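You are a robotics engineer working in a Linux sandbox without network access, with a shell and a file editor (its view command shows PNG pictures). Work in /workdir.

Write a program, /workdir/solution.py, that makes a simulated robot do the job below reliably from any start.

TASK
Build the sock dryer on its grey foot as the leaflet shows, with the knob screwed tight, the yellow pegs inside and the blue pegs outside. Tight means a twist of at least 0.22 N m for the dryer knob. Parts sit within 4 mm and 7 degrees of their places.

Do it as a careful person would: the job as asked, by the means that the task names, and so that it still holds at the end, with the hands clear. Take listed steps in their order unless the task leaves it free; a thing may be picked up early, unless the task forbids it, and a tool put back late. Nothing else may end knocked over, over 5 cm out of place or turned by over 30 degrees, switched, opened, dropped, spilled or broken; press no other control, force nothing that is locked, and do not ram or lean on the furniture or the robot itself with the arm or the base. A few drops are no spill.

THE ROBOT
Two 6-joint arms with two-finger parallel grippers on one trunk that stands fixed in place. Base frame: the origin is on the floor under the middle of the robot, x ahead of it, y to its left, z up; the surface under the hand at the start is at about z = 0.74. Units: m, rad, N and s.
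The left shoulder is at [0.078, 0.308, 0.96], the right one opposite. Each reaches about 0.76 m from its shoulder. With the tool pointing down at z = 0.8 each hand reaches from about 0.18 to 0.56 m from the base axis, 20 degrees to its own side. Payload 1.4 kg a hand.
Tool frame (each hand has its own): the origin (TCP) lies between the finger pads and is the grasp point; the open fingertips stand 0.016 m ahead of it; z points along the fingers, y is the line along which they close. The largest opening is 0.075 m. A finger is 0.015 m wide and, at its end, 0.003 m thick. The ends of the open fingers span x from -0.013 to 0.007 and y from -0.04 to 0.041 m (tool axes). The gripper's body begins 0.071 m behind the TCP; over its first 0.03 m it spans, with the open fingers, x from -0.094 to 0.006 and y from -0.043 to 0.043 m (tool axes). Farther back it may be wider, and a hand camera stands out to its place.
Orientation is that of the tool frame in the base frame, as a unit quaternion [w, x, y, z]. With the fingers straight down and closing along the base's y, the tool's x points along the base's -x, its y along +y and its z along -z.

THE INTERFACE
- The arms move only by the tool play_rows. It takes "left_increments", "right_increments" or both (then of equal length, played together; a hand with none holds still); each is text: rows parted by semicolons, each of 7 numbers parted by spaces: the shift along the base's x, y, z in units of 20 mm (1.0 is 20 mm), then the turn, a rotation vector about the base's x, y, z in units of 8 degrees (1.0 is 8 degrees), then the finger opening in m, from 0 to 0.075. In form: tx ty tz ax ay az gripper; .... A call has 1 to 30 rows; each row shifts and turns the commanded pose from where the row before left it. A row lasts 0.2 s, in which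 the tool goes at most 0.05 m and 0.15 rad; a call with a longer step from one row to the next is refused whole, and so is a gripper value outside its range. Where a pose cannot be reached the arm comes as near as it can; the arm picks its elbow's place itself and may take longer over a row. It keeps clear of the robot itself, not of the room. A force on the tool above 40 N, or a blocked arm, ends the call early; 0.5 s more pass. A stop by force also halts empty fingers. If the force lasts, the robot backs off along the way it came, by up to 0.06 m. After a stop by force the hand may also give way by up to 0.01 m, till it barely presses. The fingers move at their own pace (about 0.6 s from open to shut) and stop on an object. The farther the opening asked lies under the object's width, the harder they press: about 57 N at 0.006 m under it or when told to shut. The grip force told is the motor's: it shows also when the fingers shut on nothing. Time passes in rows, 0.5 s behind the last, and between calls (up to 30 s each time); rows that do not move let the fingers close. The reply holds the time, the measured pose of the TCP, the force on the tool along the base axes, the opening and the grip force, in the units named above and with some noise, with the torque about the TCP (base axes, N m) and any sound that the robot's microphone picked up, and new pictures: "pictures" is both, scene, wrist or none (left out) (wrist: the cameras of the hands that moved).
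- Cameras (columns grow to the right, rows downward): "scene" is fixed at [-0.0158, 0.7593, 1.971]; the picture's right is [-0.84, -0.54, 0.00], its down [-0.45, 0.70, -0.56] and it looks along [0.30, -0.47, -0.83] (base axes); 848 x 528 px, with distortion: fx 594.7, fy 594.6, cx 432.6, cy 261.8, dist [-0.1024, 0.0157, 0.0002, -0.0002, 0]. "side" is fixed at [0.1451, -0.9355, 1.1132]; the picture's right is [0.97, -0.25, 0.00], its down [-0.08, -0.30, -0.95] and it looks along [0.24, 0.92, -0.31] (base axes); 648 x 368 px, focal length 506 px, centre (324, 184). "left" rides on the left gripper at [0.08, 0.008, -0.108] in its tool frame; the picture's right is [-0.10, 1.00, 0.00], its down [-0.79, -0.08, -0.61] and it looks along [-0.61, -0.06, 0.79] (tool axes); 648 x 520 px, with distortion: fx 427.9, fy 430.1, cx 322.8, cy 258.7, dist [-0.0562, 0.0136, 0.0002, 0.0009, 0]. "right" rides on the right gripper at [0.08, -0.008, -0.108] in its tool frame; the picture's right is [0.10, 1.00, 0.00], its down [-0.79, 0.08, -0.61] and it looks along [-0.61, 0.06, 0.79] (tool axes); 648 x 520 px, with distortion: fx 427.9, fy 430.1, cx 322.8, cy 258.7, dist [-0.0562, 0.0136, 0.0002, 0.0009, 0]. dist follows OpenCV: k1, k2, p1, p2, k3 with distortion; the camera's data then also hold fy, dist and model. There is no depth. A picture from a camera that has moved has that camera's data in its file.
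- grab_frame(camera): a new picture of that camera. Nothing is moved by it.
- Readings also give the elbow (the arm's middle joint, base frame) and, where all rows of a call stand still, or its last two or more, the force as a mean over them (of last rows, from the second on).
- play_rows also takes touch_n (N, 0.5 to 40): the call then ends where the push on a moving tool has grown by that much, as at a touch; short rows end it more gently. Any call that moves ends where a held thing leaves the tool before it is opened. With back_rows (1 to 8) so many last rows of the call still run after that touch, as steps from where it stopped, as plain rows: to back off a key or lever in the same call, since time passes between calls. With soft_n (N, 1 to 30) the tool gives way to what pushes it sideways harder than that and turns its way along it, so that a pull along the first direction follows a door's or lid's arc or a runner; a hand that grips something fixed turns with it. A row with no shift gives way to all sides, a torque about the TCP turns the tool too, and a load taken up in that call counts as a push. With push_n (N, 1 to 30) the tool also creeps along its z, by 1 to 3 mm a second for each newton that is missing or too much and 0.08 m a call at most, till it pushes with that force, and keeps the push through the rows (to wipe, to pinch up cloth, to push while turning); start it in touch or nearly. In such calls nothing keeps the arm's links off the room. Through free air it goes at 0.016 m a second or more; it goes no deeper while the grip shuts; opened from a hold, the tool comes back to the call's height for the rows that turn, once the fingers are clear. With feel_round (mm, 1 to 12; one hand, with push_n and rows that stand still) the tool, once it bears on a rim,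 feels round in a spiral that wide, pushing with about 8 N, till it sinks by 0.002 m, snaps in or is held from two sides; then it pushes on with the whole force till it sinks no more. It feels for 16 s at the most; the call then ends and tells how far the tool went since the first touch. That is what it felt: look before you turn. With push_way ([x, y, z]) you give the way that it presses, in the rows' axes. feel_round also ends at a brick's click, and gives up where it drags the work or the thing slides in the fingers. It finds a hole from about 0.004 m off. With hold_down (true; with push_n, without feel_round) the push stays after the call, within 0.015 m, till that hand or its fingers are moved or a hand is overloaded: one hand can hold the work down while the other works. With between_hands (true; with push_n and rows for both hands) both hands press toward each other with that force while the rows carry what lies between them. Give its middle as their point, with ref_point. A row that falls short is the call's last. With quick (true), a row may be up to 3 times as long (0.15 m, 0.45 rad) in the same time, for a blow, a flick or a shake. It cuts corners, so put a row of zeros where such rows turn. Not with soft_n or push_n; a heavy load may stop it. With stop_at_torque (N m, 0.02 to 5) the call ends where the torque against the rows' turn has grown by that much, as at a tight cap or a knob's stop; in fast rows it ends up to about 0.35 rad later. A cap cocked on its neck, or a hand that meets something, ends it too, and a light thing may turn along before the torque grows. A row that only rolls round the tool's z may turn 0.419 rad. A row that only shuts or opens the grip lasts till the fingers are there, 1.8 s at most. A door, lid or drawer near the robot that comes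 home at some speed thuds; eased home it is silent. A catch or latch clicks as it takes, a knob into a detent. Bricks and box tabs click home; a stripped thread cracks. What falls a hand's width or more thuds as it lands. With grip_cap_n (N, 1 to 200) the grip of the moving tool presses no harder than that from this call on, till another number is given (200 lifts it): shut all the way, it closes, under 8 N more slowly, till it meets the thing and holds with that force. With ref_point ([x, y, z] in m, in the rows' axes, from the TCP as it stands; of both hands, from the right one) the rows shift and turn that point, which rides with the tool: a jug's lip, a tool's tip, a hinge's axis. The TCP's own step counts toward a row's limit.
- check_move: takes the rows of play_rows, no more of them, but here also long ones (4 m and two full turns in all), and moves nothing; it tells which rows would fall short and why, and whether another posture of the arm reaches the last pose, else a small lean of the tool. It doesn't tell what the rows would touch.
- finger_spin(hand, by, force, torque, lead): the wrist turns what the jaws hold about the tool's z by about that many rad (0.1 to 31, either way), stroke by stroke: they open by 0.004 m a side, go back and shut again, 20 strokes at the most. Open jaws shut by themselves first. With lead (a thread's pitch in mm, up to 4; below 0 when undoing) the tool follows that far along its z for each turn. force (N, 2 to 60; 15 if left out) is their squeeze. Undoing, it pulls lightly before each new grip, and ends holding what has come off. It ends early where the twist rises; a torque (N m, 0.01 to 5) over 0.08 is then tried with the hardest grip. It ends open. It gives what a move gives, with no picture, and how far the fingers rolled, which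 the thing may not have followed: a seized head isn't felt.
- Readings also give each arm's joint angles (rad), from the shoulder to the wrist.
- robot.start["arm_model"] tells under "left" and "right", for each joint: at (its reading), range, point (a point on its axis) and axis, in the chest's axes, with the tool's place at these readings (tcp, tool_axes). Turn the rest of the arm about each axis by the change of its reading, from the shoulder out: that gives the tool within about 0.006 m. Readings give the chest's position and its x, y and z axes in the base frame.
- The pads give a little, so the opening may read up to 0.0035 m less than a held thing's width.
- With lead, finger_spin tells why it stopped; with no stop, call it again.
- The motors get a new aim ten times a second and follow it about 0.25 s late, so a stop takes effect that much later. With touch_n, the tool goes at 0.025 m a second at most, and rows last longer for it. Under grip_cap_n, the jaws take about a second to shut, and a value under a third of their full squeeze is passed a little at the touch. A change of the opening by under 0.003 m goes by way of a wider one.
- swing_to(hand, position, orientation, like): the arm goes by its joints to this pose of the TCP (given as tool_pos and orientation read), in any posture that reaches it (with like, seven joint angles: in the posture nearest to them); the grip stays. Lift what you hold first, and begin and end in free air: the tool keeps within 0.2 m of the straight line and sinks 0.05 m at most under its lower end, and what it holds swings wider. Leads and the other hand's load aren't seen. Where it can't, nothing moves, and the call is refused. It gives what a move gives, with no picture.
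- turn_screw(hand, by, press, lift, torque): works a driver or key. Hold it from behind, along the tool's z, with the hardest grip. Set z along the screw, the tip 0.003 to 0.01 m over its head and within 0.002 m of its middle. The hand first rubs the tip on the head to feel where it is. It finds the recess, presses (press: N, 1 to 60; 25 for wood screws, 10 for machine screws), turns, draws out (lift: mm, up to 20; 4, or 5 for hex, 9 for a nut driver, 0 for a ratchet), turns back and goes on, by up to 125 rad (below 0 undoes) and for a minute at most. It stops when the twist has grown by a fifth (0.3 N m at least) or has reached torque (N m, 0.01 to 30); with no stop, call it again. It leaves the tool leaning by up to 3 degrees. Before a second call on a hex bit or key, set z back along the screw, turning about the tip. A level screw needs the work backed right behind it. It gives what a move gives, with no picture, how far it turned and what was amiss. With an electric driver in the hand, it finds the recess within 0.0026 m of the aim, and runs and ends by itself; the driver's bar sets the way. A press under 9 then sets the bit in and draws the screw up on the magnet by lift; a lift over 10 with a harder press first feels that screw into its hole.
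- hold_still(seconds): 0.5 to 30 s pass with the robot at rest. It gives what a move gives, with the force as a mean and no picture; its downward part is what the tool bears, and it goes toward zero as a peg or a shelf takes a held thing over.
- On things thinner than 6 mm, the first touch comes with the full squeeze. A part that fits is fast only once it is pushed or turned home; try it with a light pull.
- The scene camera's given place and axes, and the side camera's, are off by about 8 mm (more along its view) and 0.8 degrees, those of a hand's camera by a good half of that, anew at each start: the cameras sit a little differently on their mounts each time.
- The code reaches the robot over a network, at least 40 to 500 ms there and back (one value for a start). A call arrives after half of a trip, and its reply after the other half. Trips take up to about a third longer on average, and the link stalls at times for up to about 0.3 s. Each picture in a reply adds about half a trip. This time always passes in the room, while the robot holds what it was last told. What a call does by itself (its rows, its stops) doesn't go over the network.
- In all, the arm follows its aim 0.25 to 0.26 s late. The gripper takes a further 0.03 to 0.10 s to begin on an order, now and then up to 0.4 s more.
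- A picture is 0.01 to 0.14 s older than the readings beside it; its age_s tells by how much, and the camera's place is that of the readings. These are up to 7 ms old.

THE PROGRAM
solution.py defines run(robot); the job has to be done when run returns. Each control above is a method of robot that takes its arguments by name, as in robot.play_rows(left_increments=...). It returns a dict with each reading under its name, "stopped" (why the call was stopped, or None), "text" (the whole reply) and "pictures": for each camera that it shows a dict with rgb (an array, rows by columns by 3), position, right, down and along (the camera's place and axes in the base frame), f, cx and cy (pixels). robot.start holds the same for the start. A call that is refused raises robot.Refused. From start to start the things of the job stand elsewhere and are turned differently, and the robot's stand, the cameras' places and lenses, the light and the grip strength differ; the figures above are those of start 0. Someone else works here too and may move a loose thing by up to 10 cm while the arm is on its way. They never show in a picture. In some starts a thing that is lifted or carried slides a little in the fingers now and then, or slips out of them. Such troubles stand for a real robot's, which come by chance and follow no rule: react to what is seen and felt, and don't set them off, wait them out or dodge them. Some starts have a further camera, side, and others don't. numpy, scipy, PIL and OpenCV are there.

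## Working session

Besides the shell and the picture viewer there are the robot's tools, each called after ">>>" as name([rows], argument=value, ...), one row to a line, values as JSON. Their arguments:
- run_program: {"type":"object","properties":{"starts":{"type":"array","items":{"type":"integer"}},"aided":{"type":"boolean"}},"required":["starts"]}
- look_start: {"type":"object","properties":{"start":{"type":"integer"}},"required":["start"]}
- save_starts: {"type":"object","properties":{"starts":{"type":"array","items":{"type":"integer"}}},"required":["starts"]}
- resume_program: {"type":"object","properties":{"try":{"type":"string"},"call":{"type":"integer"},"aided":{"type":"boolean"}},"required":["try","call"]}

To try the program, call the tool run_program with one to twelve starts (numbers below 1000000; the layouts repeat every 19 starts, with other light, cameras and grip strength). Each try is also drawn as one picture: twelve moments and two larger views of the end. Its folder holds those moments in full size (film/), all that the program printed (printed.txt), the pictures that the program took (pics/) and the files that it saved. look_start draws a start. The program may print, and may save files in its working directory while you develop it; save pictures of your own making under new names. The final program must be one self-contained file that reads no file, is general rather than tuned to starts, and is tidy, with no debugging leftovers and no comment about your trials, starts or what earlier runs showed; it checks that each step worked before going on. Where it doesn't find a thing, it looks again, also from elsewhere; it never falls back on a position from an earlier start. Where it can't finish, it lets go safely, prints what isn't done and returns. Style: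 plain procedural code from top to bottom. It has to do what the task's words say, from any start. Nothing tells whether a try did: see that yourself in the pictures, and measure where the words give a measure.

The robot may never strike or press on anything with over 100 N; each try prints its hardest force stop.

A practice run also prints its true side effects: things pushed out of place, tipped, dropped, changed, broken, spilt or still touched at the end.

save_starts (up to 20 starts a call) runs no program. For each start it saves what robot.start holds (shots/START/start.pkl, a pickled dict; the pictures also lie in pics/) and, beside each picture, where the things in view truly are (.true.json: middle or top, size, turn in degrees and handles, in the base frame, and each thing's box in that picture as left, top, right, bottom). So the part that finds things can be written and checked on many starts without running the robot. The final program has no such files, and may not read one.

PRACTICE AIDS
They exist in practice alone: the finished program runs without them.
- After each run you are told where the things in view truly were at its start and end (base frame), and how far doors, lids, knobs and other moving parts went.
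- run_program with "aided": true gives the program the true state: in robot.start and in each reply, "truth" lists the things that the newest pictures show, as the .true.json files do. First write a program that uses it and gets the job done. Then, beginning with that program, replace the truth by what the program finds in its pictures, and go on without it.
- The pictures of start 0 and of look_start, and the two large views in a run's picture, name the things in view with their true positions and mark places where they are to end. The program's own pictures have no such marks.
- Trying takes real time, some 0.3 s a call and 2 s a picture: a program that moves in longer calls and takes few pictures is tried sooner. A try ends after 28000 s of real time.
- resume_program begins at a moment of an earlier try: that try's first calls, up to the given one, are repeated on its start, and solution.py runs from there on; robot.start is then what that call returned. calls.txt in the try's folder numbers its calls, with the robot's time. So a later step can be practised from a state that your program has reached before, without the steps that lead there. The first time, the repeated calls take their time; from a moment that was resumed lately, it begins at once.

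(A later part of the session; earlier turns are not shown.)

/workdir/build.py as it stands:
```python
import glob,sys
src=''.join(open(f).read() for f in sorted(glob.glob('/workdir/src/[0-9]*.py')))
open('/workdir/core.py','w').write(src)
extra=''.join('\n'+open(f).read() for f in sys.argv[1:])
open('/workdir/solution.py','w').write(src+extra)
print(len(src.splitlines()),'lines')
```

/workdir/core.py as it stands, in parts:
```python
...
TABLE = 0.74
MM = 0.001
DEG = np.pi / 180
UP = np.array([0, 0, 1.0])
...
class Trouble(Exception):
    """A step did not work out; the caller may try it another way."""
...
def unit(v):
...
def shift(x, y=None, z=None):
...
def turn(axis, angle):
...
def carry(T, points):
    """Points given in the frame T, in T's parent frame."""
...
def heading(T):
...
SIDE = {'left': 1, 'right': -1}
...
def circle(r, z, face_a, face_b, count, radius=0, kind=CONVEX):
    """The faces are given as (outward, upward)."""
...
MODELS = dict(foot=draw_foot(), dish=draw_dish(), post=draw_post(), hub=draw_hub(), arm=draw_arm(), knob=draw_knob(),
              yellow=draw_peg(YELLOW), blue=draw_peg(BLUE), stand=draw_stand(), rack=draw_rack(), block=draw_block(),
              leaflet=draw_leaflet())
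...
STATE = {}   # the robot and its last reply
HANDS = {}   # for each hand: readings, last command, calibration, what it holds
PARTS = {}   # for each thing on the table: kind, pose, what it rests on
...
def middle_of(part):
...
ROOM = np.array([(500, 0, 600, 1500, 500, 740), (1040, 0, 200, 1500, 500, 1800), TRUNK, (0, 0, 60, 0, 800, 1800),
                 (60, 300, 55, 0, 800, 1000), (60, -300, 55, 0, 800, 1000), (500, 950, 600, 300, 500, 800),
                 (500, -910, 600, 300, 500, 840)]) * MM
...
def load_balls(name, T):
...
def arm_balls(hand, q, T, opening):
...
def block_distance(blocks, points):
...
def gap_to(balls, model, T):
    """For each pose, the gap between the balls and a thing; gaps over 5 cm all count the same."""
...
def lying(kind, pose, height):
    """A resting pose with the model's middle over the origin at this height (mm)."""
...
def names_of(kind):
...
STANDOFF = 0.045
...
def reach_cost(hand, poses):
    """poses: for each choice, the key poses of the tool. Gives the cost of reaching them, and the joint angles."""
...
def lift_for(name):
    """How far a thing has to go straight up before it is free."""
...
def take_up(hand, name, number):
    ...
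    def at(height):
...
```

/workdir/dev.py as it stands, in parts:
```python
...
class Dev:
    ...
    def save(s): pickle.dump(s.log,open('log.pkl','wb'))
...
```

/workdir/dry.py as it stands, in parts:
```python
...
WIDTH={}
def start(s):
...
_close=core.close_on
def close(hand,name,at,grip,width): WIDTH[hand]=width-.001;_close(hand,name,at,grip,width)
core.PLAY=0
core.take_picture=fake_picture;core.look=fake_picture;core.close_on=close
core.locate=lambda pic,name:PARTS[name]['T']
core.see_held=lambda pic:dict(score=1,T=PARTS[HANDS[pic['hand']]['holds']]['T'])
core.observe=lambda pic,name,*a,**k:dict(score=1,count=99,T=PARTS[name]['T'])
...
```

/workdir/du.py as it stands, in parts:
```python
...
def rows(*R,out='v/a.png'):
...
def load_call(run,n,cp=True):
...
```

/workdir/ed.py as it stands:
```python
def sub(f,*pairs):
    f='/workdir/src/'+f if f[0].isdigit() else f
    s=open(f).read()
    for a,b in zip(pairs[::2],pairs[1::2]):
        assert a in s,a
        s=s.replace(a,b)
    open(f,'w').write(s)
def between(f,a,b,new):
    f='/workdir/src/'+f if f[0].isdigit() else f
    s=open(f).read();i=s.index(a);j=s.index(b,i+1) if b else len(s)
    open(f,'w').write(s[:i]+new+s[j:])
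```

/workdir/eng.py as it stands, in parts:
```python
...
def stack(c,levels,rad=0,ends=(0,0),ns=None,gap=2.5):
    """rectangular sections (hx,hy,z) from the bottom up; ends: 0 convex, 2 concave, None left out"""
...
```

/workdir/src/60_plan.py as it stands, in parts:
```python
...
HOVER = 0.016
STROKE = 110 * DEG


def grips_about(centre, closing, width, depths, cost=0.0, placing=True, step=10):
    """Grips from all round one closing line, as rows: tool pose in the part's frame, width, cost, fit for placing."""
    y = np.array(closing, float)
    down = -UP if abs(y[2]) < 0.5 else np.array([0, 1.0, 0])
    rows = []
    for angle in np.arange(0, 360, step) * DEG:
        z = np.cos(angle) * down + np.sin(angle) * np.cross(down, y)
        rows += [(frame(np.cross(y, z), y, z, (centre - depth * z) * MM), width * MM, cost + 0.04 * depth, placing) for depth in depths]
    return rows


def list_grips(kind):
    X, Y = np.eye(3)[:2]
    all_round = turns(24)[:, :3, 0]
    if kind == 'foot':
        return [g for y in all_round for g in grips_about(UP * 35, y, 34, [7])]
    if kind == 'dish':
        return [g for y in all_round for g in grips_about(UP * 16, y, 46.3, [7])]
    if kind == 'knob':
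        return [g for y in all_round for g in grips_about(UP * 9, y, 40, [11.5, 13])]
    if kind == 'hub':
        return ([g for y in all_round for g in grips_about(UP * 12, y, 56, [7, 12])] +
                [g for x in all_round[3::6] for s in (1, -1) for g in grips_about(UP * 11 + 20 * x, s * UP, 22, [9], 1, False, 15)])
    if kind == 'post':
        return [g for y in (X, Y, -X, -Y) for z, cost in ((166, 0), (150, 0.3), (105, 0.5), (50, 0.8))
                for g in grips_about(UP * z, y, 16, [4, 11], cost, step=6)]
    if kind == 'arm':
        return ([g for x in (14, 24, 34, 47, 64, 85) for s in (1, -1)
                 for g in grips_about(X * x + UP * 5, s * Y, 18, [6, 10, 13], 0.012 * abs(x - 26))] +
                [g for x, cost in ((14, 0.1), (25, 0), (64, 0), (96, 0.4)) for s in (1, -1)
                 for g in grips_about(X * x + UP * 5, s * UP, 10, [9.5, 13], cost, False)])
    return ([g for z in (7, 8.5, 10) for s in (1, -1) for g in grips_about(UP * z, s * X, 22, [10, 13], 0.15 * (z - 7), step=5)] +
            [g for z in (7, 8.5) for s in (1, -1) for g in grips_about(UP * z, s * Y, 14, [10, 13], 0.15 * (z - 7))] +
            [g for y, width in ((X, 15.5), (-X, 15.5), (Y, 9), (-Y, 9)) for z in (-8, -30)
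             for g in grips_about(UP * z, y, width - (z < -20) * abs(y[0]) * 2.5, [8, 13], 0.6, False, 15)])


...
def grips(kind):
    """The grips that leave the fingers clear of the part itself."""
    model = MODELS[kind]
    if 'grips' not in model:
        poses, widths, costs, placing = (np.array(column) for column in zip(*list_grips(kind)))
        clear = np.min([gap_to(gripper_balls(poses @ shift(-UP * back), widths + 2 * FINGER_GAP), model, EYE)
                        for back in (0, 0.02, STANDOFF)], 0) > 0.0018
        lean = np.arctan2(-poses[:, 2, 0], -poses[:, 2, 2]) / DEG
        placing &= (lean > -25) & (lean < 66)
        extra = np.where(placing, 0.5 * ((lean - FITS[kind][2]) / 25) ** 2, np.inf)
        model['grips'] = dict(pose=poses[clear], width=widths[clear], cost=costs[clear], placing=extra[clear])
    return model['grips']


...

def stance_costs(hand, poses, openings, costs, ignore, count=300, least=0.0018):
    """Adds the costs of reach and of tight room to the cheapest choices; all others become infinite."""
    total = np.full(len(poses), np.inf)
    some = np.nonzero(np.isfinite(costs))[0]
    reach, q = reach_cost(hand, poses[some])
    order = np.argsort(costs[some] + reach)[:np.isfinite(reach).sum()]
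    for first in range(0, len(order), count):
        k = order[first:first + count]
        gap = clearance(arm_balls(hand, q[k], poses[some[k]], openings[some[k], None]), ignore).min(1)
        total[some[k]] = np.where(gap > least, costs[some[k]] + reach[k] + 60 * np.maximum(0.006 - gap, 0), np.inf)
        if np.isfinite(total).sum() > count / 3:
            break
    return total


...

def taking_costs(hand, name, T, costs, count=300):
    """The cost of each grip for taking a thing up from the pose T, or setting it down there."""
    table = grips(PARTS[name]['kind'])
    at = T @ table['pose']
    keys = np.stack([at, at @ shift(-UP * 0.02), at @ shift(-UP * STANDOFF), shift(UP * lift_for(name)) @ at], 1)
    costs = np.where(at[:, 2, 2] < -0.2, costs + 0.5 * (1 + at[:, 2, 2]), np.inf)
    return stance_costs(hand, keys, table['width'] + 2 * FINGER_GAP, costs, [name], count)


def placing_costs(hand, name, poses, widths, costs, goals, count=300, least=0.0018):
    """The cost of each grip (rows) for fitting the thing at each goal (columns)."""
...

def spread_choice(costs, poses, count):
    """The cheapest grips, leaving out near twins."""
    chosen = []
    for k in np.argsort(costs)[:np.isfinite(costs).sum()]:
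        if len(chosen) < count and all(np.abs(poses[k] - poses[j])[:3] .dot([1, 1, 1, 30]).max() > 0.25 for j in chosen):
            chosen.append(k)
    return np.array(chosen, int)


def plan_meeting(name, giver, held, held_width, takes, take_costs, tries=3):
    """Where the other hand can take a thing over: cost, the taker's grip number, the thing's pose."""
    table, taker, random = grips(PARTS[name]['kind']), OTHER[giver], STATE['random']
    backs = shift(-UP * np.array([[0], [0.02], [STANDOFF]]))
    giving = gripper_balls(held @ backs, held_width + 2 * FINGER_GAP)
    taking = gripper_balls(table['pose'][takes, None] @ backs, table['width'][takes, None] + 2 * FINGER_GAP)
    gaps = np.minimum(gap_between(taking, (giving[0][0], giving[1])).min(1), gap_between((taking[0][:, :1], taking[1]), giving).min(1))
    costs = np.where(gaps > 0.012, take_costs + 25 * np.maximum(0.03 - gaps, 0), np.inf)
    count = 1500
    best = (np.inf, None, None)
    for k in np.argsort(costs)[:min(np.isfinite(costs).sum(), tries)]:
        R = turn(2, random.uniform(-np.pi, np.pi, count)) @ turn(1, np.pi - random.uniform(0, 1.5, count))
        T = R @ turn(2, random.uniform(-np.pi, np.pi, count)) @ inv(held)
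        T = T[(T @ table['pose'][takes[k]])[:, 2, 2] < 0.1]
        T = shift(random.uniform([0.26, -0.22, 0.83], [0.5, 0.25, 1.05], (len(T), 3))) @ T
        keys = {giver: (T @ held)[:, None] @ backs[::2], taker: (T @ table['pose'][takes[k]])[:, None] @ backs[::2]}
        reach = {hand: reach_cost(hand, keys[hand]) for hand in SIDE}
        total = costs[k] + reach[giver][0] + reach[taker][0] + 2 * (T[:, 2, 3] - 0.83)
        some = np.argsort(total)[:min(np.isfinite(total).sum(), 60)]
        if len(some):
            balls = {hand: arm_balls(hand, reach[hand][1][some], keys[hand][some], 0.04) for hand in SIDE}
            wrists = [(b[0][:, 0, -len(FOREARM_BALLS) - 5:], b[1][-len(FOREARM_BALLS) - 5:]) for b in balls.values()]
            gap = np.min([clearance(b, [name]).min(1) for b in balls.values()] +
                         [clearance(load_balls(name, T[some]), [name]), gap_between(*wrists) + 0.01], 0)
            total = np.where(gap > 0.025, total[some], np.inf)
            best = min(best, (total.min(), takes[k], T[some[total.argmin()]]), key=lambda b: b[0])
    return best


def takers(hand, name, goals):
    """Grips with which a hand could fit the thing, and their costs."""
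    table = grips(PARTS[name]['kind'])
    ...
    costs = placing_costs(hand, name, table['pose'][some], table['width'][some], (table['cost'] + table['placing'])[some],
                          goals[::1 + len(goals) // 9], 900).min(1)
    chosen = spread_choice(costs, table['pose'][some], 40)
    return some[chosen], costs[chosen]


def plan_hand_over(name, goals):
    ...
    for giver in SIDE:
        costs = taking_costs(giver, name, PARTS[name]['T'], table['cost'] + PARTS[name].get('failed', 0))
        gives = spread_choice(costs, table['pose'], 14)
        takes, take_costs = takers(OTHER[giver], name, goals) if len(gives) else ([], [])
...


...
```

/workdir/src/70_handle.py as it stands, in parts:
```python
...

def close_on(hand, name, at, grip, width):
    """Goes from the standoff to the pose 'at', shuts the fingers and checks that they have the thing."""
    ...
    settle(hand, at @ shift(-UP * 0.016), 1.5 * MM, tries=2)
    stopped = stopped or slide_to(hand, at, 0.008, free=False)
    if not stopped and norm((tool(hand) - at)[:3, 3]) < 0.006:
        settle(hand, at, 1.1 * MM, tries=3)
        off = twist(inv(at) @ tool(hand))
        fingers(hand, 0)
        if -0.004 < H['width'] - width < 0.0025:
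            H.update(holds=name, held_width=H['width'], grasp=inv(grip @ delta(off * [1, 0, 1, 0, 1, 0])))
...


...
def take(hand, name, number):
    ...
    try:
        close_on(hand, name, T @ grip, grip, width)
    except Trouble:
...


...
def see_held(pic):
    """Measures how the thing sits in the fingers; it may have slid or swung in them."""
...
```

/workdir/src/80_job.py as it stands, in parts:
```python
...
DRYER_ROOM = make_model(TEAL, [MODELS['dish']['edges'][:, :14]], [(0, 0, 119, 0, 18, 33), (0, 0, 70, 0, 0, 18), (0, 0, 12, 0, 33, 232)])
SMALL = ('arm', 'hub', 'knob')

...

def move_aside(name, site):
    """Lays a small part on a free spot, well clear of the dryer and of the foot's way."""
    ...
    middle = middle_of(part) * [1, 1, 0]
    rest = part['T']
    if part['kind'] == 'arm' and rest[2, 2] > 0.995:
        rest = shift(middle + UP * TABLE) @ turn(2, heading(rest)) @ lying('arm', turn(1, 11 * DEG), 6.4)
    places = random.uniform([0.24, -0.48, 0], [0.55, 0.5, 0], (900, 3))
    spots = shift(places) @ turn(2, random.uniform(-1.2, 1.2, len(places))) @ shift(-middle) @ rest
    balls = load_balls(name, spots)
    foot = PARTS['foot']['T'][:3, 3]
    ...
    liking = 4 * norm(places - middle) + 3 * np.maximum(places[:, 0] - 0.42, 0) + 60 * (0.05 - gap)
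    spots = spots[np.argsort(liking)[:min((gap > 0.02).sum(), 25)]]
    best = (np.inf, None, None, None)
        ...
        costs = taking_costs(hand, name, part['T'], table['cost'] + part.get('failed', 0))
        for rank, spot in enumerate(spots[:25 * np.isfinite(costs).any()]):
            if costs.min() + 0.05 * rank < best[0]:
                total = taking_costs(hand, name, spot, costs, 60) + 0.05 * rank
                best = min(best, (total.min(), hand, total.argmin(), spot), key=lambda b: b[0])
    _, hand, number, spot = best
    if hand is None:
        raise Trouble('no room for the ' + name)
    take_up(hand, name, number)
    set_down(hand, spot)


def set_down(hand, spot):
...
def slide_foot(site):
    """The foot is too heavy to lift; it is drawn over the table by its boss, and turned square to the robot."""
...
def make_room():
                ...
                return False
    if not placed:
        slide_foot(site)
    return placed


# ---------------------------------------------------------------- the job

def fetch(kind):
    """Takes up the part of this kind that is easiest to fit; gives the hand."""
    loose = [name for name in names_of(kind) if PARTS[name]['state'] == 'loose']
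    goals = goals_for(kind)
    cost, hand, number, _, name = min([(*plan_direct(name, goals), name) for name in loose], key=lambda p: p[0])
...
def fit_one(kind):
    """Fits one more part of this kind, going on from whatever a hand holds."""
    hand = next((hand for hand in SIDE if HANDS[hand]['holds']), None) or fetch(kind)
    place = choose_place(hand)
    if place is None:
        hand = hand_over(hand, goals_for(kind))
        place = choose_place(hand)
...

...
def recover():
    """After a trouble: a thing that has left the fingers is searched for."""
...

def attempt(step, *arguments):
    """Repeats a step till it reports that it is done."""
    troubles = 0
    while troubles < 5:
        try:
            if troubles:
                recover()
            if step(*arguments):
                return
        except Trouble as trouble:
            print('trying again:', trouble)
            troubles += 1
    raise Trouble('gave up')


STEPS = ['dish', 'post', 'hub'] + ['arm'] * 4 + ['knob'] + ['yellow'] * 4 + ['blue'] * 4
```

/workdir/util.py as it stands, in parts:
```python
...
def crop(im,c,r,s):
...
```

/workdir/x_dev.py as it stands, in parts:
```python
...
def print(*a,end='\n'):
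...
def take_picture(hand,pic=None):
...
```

```bash
cd /workdir && python - <<'E'
from ed import *
sub('60_plan.py',
'''    y = np.array(closing, float)
    down = -UP if abs(y[2]) < 0.5 else np.array([0, 1.0, 0])
''','''    y = np.array(closing, float)
    down = unit(y * y[2] - UP) if abs(y[2]) < 0.99 else np.array([0, 1.0, 0])
''',
'''                 for g in grips_about(X * x + UP * 5, s * UP, 10, [9.5, 13], cost, False)])''',
'''                 for g in grips_about(X * x + UP * 5, s * UP, 10, [9.5, 13], cost, False)] +
                [g for x in (14, 25, 64, 94) for s in (1, -1) for roll in (-65, -35, -20, 20, 35, 65)
                 for g in grips_about(X * x + UP * 5, s * turn(0, roll * DEG)[:3, 1], 19.5, [8, 11], AWKWARD, False, 15)])''',
"STROKE = 110 * DEG\n","STROKE = 110 * DEG\nAWKWARD = 5.0   # the cost of a grip across the corners; it only serves to move a thing to a better spot\n",
"def stance_costs(hand, poses, openings, costs, ignore, count=300, least=0.0018):","def stance_costs(hand, poses, openings, costs, ignore, count=300, least=0.0018, room=ROOM):",
"openings[some[k], None]), ignore).min(1)","openings[some[k], None]), ignore, room).min(1)",
"def taking_costs(hand, name, T, costs, count=300):","def taking_costs(hand, name, T, costs, count=300, room=ROOM):",
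"costs, [name], count)\n\n\ndef placing","costs, [name], count, room=room)\n\n\ndef placing",
"        model['grips'] = dict(pose=poses[clear], width=widths[clear], cost=costs[clear], placing=extra[clear])",
"        model['grips'] = dict(pose=poses[clear], width=widths[clear], cost=costs[clear], placing=extra[clear],\n                              firm=np.where(costs < AWKWARD, costs, np.inf)[clear])",
"costs = taking_costs(giver, name, PARTS[name]['T'], table['cost'] + ","costs = taking_costs(giver, name, PARTS[name]['T'], table['firm'] + ")
between('60_plan.py',"def spread_choice(","def plan_meeting(",'''def spread_choice(costs, poses, count):
    """Cheap grips that differ from each other."""
    chosen, apart = [], np.full(len(poses), 1.5)
    for _ in range(min(count, np.isfinite(costs).sum())):
        chosen.append(np.where(apart > 0, costs - 1.2 * apart, np.inf).argmin())
        apart = np.minimum(apart, (np.abs(poses - poses[chosen[-1]])[:, :3] @ [0.5, 0.5, 0.5, 20]).max(1))
    return np.array(chosen, int)


''')
sub('60_plan.py',"table['cost'] + PARTS[name].get('failed', 0))\n" if 0 else "PARTS[name].get('failed', 0))\n        gives","PARTS[name].get('failed', 0), 1500)\n        gives",
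"goals[::1 + len(goals) // 9], 900).min(1)","goals[::1 + len(goals) // 9], 1800).min(1)")
sub('80_job.py',"SMALL = (",'''DRYER_BLOCKS = np.vstack([DRYER_ROOM['blocks'], np.array([0, 0, 121, 0, 215, 225]) * MM])
SMALL = (''',
"def move_aside(name, site):",'''def with_dryer(site):
    return np.vstack([ROOM, DRYER_BLOCKS + [site[0], site[1], 0, 0, TABLE, TABLE]])


def within_reach(name, room):
    costs = grips(PARTS[name]['kind'])['firm']
    return any((np.isfinite(taking_costs(hand, name, PARTS[name]['T'], costs, room=room))).sum() > 3 for hand in SIDE)


def move_aside(name, site):''',
"total = taking_costs(hand, name, spot, costs, 60) + 0.05 * rank","total = taking_costs(hand, name, spot, costs, 60, with_dryer(site)) + 0.05 * rank",
"places = random.uniform([0.24, -0.48, 0], [0.55, 0.5, 0], (900, 3))","places = random.uniform([0.26, -0.48, 0], [0.55, 0.5, 0], (900, 3))",
'''    if not placed:
        slide_foot(site)
    return placed
''','''    if not placed:
        slide_foot(site)
        return False
    for name, part in PARTS.items():
        if part['kind'] in SMALL and not part.get('checked'):
            part['checked'] = True
            if not within_reach(name, with_dryer(site)) and within_reach(name, ROOM):
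                move_aside(name, site)
                return False
    return True
''',
'''    if hand is None:
        raise Trouble('no way to take up the ' + kind)
''','''    if hand is None:
        move_aside(loose[STATE['random'].integers(len(loose))], STATE['site'])
        return None
''',
'''or fetch(kind)
    place =''','''or fetch(kind)
    if hand is None:
        return False
    place =''',
"    take_up(hand, name, number)\n    set_down(hand, spot)","    print('aside', name, hand, '%.1f' % _)\n    take_up(hand, name, number)\n    set_down(hand, spot)")
between('80_job.py',"def attempt(","STEPS =",'''def attempt(step, *arguments):
    """Repeats a step till it reports that it is done."""
    troubled = False
    for _ in range(14):
        try:
            if troubled:
                recover()
            if step(*arguments):
                return
            troubled = False
        except Trouble as trouble:
            print('trying again:', trouble)
            troubled = True
    raise Trouble('gave up')


''')
E
python build.py x_dev.py; (python t21.py 1 2 3 7 10 > d1.txt 2>&1 &); python t21.py 11 12 14 18 8 > d2.txt 2>&1; sleep 20; cat d1.txt d2.txt | sed 's/|yellow[0-9] R[0-9.]*//g; s/|blue[0-9] R[0-9.]*//g' | cut -c1-400
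```

```text
2181 lines
1 ok calls 298 rows 2321 pics 95 cpu 63 [290.  20.] aside arm3 L0.5|dish L0.3|post L0.5|hub L0.5|arm2 R0.5|arm0 L0.7|arm1 R1.6|arm3 L1.7|knob L0.9
2 ok calls 314 rows 2324 pics 98 cpu 70 [290.  20.] aside arm2 L0.5|aside knob R0.6|dish L0.3|post L0.5|hub L0.5|arm1 R0.6|arm0 R0.8|arm2 L1.9|arm3 R2.4|knob R0.9
3 ok calls 277 rows 2116 pics 92 cpu 91 [290.   0.] dish L0.3|post L0.2|hub L1.1|arm1 L0.4|arm0 R2.5|arm2 L1.3|arm3 R2.0|knob L0.9
7 ok calls 304 rows 2290 pics 95 cpu 46 [290.  20.] dish L0.3|post L0.5|hub L0.7|arm0 L0.4|arm1 L1.5|arm2 L2.0|aside arm3 R5.6|arm3 R0.4|knob L0.9
11 FAIL arm Trouble('gave up') calls 152 rows 1047 pics 40 cpu 37 [290.  20.] aside hub L0.5|aside knob R0.5|dish L0.3|post L0.2|hub L0.5|arm1 R0.4|arm2 R1.3|arm3 R1.3|!!: no room for the arm0|!!: no room for the arm0|!!: no room for the arm0|!!: no room for the arm0|!!: no room for the arm0|!!: no room for the arm0|!!: no room for the arm0|!!: no room for the arm0|!!: no room for the arm0|!!: no 
12 FAIL arm Trouble('gave up') calls 129 rows 896 pics 37 cpu 26 [290.  20.] aside arm0 R0.6|dish L0.3|post L0.2|hub L0.5|arm2 R0.5|arm0 R1.9|arm1 R1.5|!!: no room for the arm3|!!: no room for the arm3|!!: no room for the arm3|!!: no room for the arm3|!!: no room for the arm3|!!: no room for the arm3|!!: no room for the arm3|!!: no room for the arm3|!!: no room for the arm3|!!: no room for the arm
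14 FAIL arm Trouble('gave up') calls 146 rows 1072 pics 40 cpu 64 [290.  20.] aside arm0 R0.6|dish L0.3|post L0.2|hub L0.5|arm0 R1.3|arm2 R1.5|arm3 R1.5|!!: no room for the arm1|!!: no room for the arm1|!!: no room for the arm1|!!: no room for the arm1|!!: no room for the arm1|!!: no room for the arm1|!!: no room for the arm1|!!: no room for the arm1|!!: no room for the arm1|!!: no room for the ar
18 ok calls 311 rows 2323 pics 101 cpu 71 [290.  40.] aside arm3 R0.6|dish L0.3|post L0.3|hub L0.5|arm2 R0.5|arm0 R2.4|arm1 R1.6|arm3 R1.7|knob R0.9|!!: no place to look from
8 ok calls 336 rows 2521 pics 101 cpu 78 [290.  20.] aside arm0 R0.5|aside arm3 R0.5|aside knob L0.5|!!: no free way|!!: no free way|dish L0.3|post L0.3|hub L0.5|arm1 R0.5|arm2 R0.8|arm0 R2.1|arm3 R1.8|knob L0.9
```

```bash
cd /workdir && cat > t24.py <<'E'
from dry import *
R=[]
for s in map(int,sys.argv[1:]):
    b=start(s);H,A=pickle.load(open('v/fail%d.pkl'%s,'rb'));HANDS.update(H);PARTS.clear();PARTS.update({n:dict(p,model=MODELS[p['kind']]) for n,p in A.items()})
    table=grips('arm')
    for n in names_of('arm'):
        if PARTS[n]['state']!='loose': continue
        T=PARTS[n]['T'];at=T@table['pose'];keys = np.stack([at, at @ shift(-UP * 0.02), at @ shift(-UP * STANDOFF), shift(UP * lift_for(n)) @ at], 1);h='right'
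        r,q=reach_cost(h,keys);ok=np.isfinite(r)&(at[:,2,2]<-.2);B=arm_balls(h,q[ok],keys[ok],table['width'][ok,None]+.012)
        G={m:gap_to(B,p['model'],p['T']) for m,p in PARTS.items() if m!=n};G.update({'room%d'%k:(block_distance(ROOM[k:k+1],B[0])-B[1]).min(-1) for k in range(len(ROOM))})
        tot=np.min([g.min(1) for g in G.values()],0);print(s,n,(middle_of(PARTS[n])*1000).round(),ok.sum())
        for k in np.argsort(-tot)[:4]: print('   ',table['cost'][ok][k].round(1),'z',at[ok][k][:3,2],'y',at[ok][k][:3,1],{m:(g[k]*1000).round() for m,g in G.items() if g[k].min()<.004})
    im=np.full((450,420,3),255,np.uint8)
    for m,p in PARTS.items():
        for x in carry(p['T'],p['model']['edges'][:,:3]): cv2.circle(im,(int(250-x[1]*400),int(400-x[0]*500)),0,(0,0,255) if p['state']=='loose' else (0,0,0),-1)
    R.append(im)
rows(R)
E
python t24.py 11 12 14
```

```text
11 arm0 [ 181. -346.  760.] 710
    5.4 z [-0.57 -0.   -0.82] y [ 0.82  0.   -0.57] {}
    5.3 z [-0.57 -0.   -0.82] y [ 0.82  0.   -0.57] {}
    5.4 z [-0.55  0.26 -0.79] y [ 0.82  0.   -0.57] {}
    5.4 z [-0.5   0.5  -0.71] y [ 0.82  0.   -0.57] {'rack': array([ 4., 17., 37., 33.])}
12 arm3 [ 461. -114.  749.] 192
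    0.9 z [ 0.17  0.02 -0.98] y [-0.12  0.99 -0.  ] {'stand': array([-2.,  3., 10., 11.])}
    5.4 z [ 0.05 -0.42 -0.91] y [-0.11  0.9  -0.42] {'stand': array([-2.,  6., 17., -2.]), 'room0': array([-3., 15., 38., 37.])}
    5.4 z [-0.05  0.42 -0.91] y [-0.11  0.9   0.42] {'stand': array([1., 1., 2., 1.]), 'room0': array([-3., 15., 38., 37.])}
    5.4 z [ 0.05 -0.42 -0.91] y [-0.11  0.9  -0.42] {'stand': array([-4.,  4., 15., -4.]), 'room0': array([-3., 15., 38., 37.])}
14 arm1 [ 203. -266.  760.] 706
    5.4 z [-0.57  0.05 -0.82] y [ 0.82 -0.07 -0.57] {}
    5.3 z [-0.34  0.03 -0.94] y [ 0.94 -0.08 -0.34] {}
    5.3 z [-0.57  0.05 -0.82] y [ 0.82 -0.07 -0.57] {}
    5.4 z [-0.34  0.03 -0.94] y [ 0.94 -0.08 -0.34] {}
```

>>> look_start(start=11)

```text
clock: 0.0
left_tool_pos: [0.2679, -0.0264, 0.964]
left_orientation: [-0.005, 0.003, 1.0, 0.005]
left_ft_force: [-0.1, 0.5, -0.6]
left_torque: [0.01, -0.01, 0.01]
left_gripper_width: 0.0749
left_finger_force: 0.0
left_joint angles: [0.913, 0.581, 0.0, 1.138, 1.436, 1.567, 0.908]
left_elbow: [0.1614, 0.1685, 1.1822]
right_tool_pos: [0.1766, -0.536, 0.9841]
right_orientation: [0.001, 0.003, 1.0, -0.004]
right_ft_force: [0.6, -0.1, 0.9]
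right_torque: [-0.01, 0.02, 0.03]
right_gripper_width: 0.0749
right_finger_force: 0.1
right_joint angles: [-0.97, 0.042, 0.0, 1.766, 1.325, 1.574, -0.965]
right_elbow: [0.0762, -0.3252, 1.2251]
chest position: [-0.0001, -0.0002, 0.96]
chest axes: [[1.0, -0.0002, 0.0], [0.0002, 1.0, 0.0], [0.0, 0.0, 1.0]]
pictures: runs/014_start11/pics/000_scene.png, runs/014_start11/pics/000_right.png, runs/014_start11/pics/000_left.png, runs/014_start11/pics/000_side.png
```

View /workdir/v/a.png

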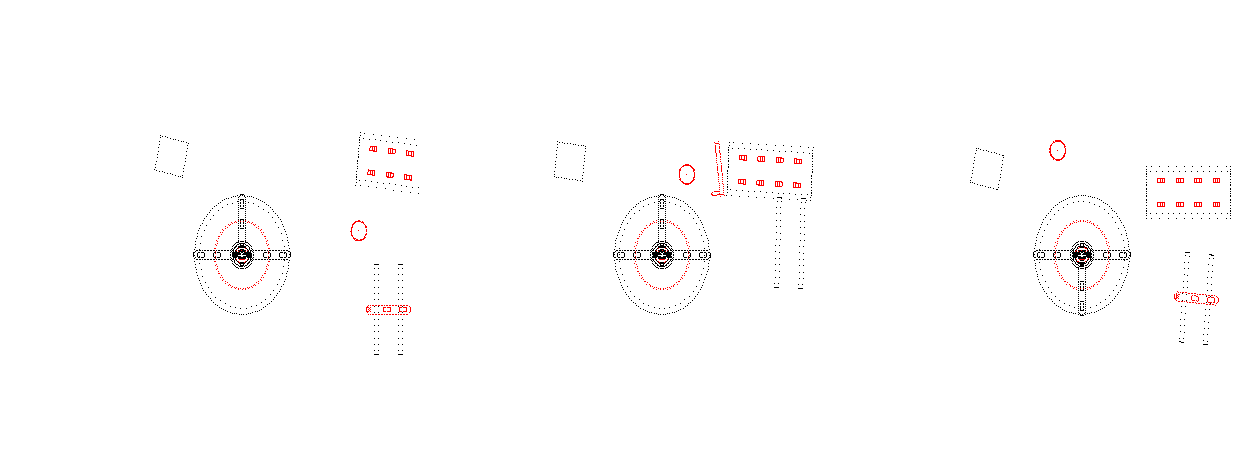

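```bash
cd /workdir && python -c "
from PIL import Image
a=Image.open('shots/12/pics/000_scene.png').crop((250,80,600,330)).resize((875,625),Image.BICUBIC);a.save('v/b.png')"
```

```text
(no output)
```

View /workdir/v/b.png

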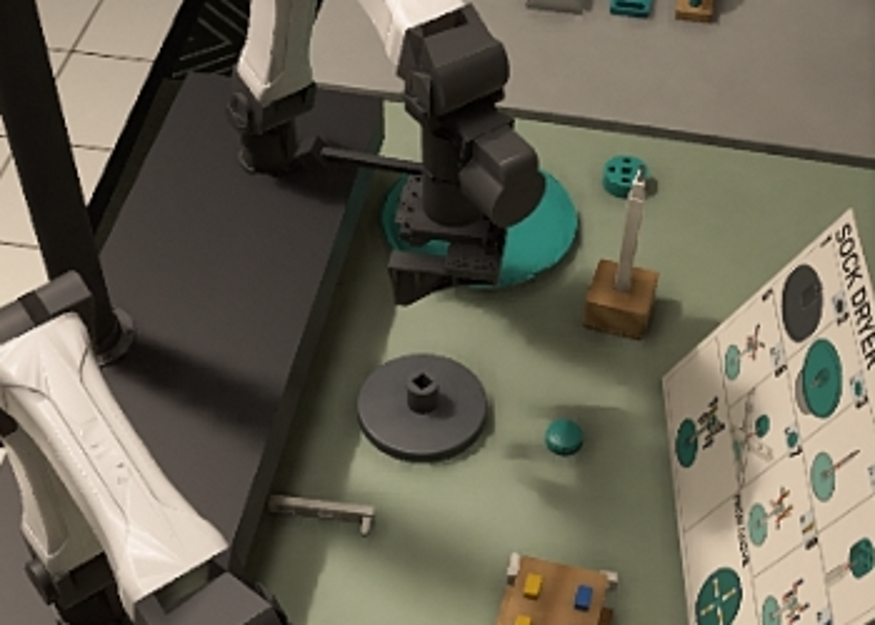

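```bash
cd /workdir && python - <<'E'
from ed import *
sub('60_plan.py','''[g for x in (14, 25, 64, 94) for s in (1, -1) for roll in (-65, -35, -20, 20, 35, 65)
                 for g in grips_about(X * x + UP * 5, s * turn(0, roll * DEG)[:3, 1], 19.5, [8, 11], AWKWARD, False, 15)])''',
'''[g for x in (14, 26, 64, 97) for s in (1, -1) for roll in (-77, -66, -35, -20, 20, 35, 66, 77)
                 for g in grips_about(X * x + UP * 5, s * turn(0, roll * DEG)[:3, 1], 19.5 if abs(roll) < 45 else 14,
                                      [8, 11] if abs(roll) < 45 else [12, 16], AWKWARD, False, 15)])''')
between('80_job.py',"    rest = part['T']\n    if part['kind'] == 'arm'","    balls = load_balls(name, spots)",'''    centres, radii = load_balls(name, part['T'])
    places = random.uniform([0.26, -0.48, 0], [0.55, 0.5, 0], (900, 3)) + UP * (TABLE - (centres[:, 2] - radii).min())
    spots = shift(places) @ turn(2, random.normal(0, 1.2, len(places))) @ shift(-middle) @ part['T']
''')
sub('80_job.py',"min((gap > 0.02).sum(), 25)]]","min((gap > 0.02).sum(), 50)]]","spots[:25 * np.isfinite(costs).any()]","spots[:50 * np.isfinite(costs).any()]","0.05 * rank","0.03 * rank")
sub('70_handle.py',"if -0.004 < H['width'] - width < 0.0025:","if -0.004 < H['width'] - width < 0.0025 or awkward and 0.007 < H['width'] < 0.022:",
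"def close_on(hand, name, at, grip, width):","def close_on(hand, name, at, grip, width, awkward=False):",
"close_on(hand, name, T @ grip, grip, width)","close_on(hand, name, T @ grip, grip, width, table['cost'][number] >= AWKWARD)",
'''0.008, free=False)
    see_held(take_picture(hand))
''','''0.008, free=False)
    if grips(PARTS[name]['kind'])['cost'][number] < AWKWARD:
        see_held(take_picture(hand))
''')
sub('dry.py',"def close(hand,name,at,grip,width): WIDTH[hand]=width-.001;_close(hand,name,at,grip,width)","def close(hand,name,at,grip,width,*a): WIDTH[hand]=width-.001;_close(hand,name,at,grip,width,*a)",
"core.locate=lambda pic,name:PARTS[name]['T']\n","""def loc(pic,name):
    p=PARTS[name]
    if p['kind']=='arm' and p['T'][2,2]>.995 and middle_of(p)[2]<TABLE+.017: return shift([*middle_of(p)[:2],TABLE])@turn(2,heading(p['T']))@lying('arm',turn(1,11*DEG),6.4)
    return p['T']
core.locate=loc
""")
E
python build.py x_dev.py; (python t21.py 11 14 > d1.txt 2>&1 &); python t21.py 12 10 > d2.txt 2>&1; sleep 15; cat d1.txt d2.txt | sed 's/|yellow[0-9] R[0-9.]*//g; s/|blue[0-9] R[0-9.]*//g' | cut -c1-330
```

```text
2181 lines
11 ok calls 326 rows 2501 pics 100 cpu 72 [290.  20.] aside hub L0.5|aside knob R0.5|dish L0.3|post L0.2|hub L0.5|arm1 R0.4|arm2 R1.2|arm3 R1.4|aside arm0 R5.5|arm0 R1.4|knob R0.9
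14 ok calls 321 rows 2413 pics 109 cpu 66 [290.  20.] aside arm0 R0.6|dish L0.3|post L0.2|hub L0.5|arm0 R1.2|arm2 R1.7|arm3 R1.3|aside arm1 R5.4|arm1 R1.4|knob L0.9|!!: no place to look from|!!: no place to look from|!!: no place to look from
12 ok calls 314 rows 2380 pics 100 cpu 87 [290.  20.] aside arm0 R0.6|dish L0.3|post L0.2|hub L0.5|arm2 R0.5|arm0 R1.7|arm1 R1.6|aside arm3 R6.0|arm3 R2.0|knob R0.9
10 ok calls 278 rows 2097 pics 92 cpu 60 [290.  20.] dish L0.3|post L0.2|hub L0.5|arm2 L0.4|arm1 R1.1|arm0 R1.5|arm3 R1.4|!!: no free way|knob L0.9
```

```bash
cd /workdir
python ov.py 013_start23 469 476 500 566 -s 0.8 -c 420,380,820,860 -w 4
```

```text
['o0469.jpg', 'o0476.jpg', 'o0500.jpg', 'o0566.jpg']
```

View /workdir/v/a.png

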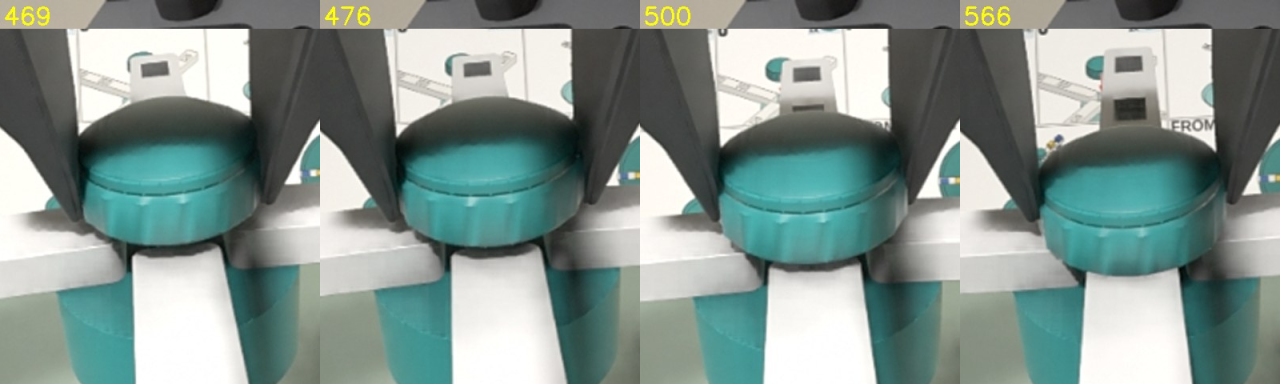

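```bash
cd /workdir && ls && wc -l src/*
```

```text
__pycache__
build.py
cal1.pkl
cal1.py
cal1.txt
cal2.py
cal3.pkl
cal3.py
cal4.pkl
cal4.py
col1.py
core.py
cover.py
d1.txt
d2.txt
dev.py
dry.py
dry.txt
du.py
ed.py
eng.py
fr1.py
fr2.py
geo.py
kin.py
models.py
ov.py
p.prof
pics
runs
sheet.py
shots
solution.py
src
start0
t1.pkl
t1.py
t10.py
t11.py
t12.py
t13.py
t14.pkl
t14.py
t15.py
t16.py
t17.py
t18.py
t19.py
t2.py
t20.py
t21.py
t22.py
t23.py
t24.py
t3.py
t4.py
t5.py
t6.py
t7.py
t8.pkl
t8.py
t9.py
tools_list.py
util.py
v
x_dev.py
x_play.py
x_survey.py
   156 src/10_geom.py
   199 src/15_models.py
   203 src/20_move.py
   239 src/30_vision.py
    86 src/35_calibrate.py
   180 src/40_room.py
   347 src/50_find.py
   222 src/60_plan.py
   304 src/70_handle.py
   245 src/80_job.py
  2181 total
[ctx4] first full run of pipeline begins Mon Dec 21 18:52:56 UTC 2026
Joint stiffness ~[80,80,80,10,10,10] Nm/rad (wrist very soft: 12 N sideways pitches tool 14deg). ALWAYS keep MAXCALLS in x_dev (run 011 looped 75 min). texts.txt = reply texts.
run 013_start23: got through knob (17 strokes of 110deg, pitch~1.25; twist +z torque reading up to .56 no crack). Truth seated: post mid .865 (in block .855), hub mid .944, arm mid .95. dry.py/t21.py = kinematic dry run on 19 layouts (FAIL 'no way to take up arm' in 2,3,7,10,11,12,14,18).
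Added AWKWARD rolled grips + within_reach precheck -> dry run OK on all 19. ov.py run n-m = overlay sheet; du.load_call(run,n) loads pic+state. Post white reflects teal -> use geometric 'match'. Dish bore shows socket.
```

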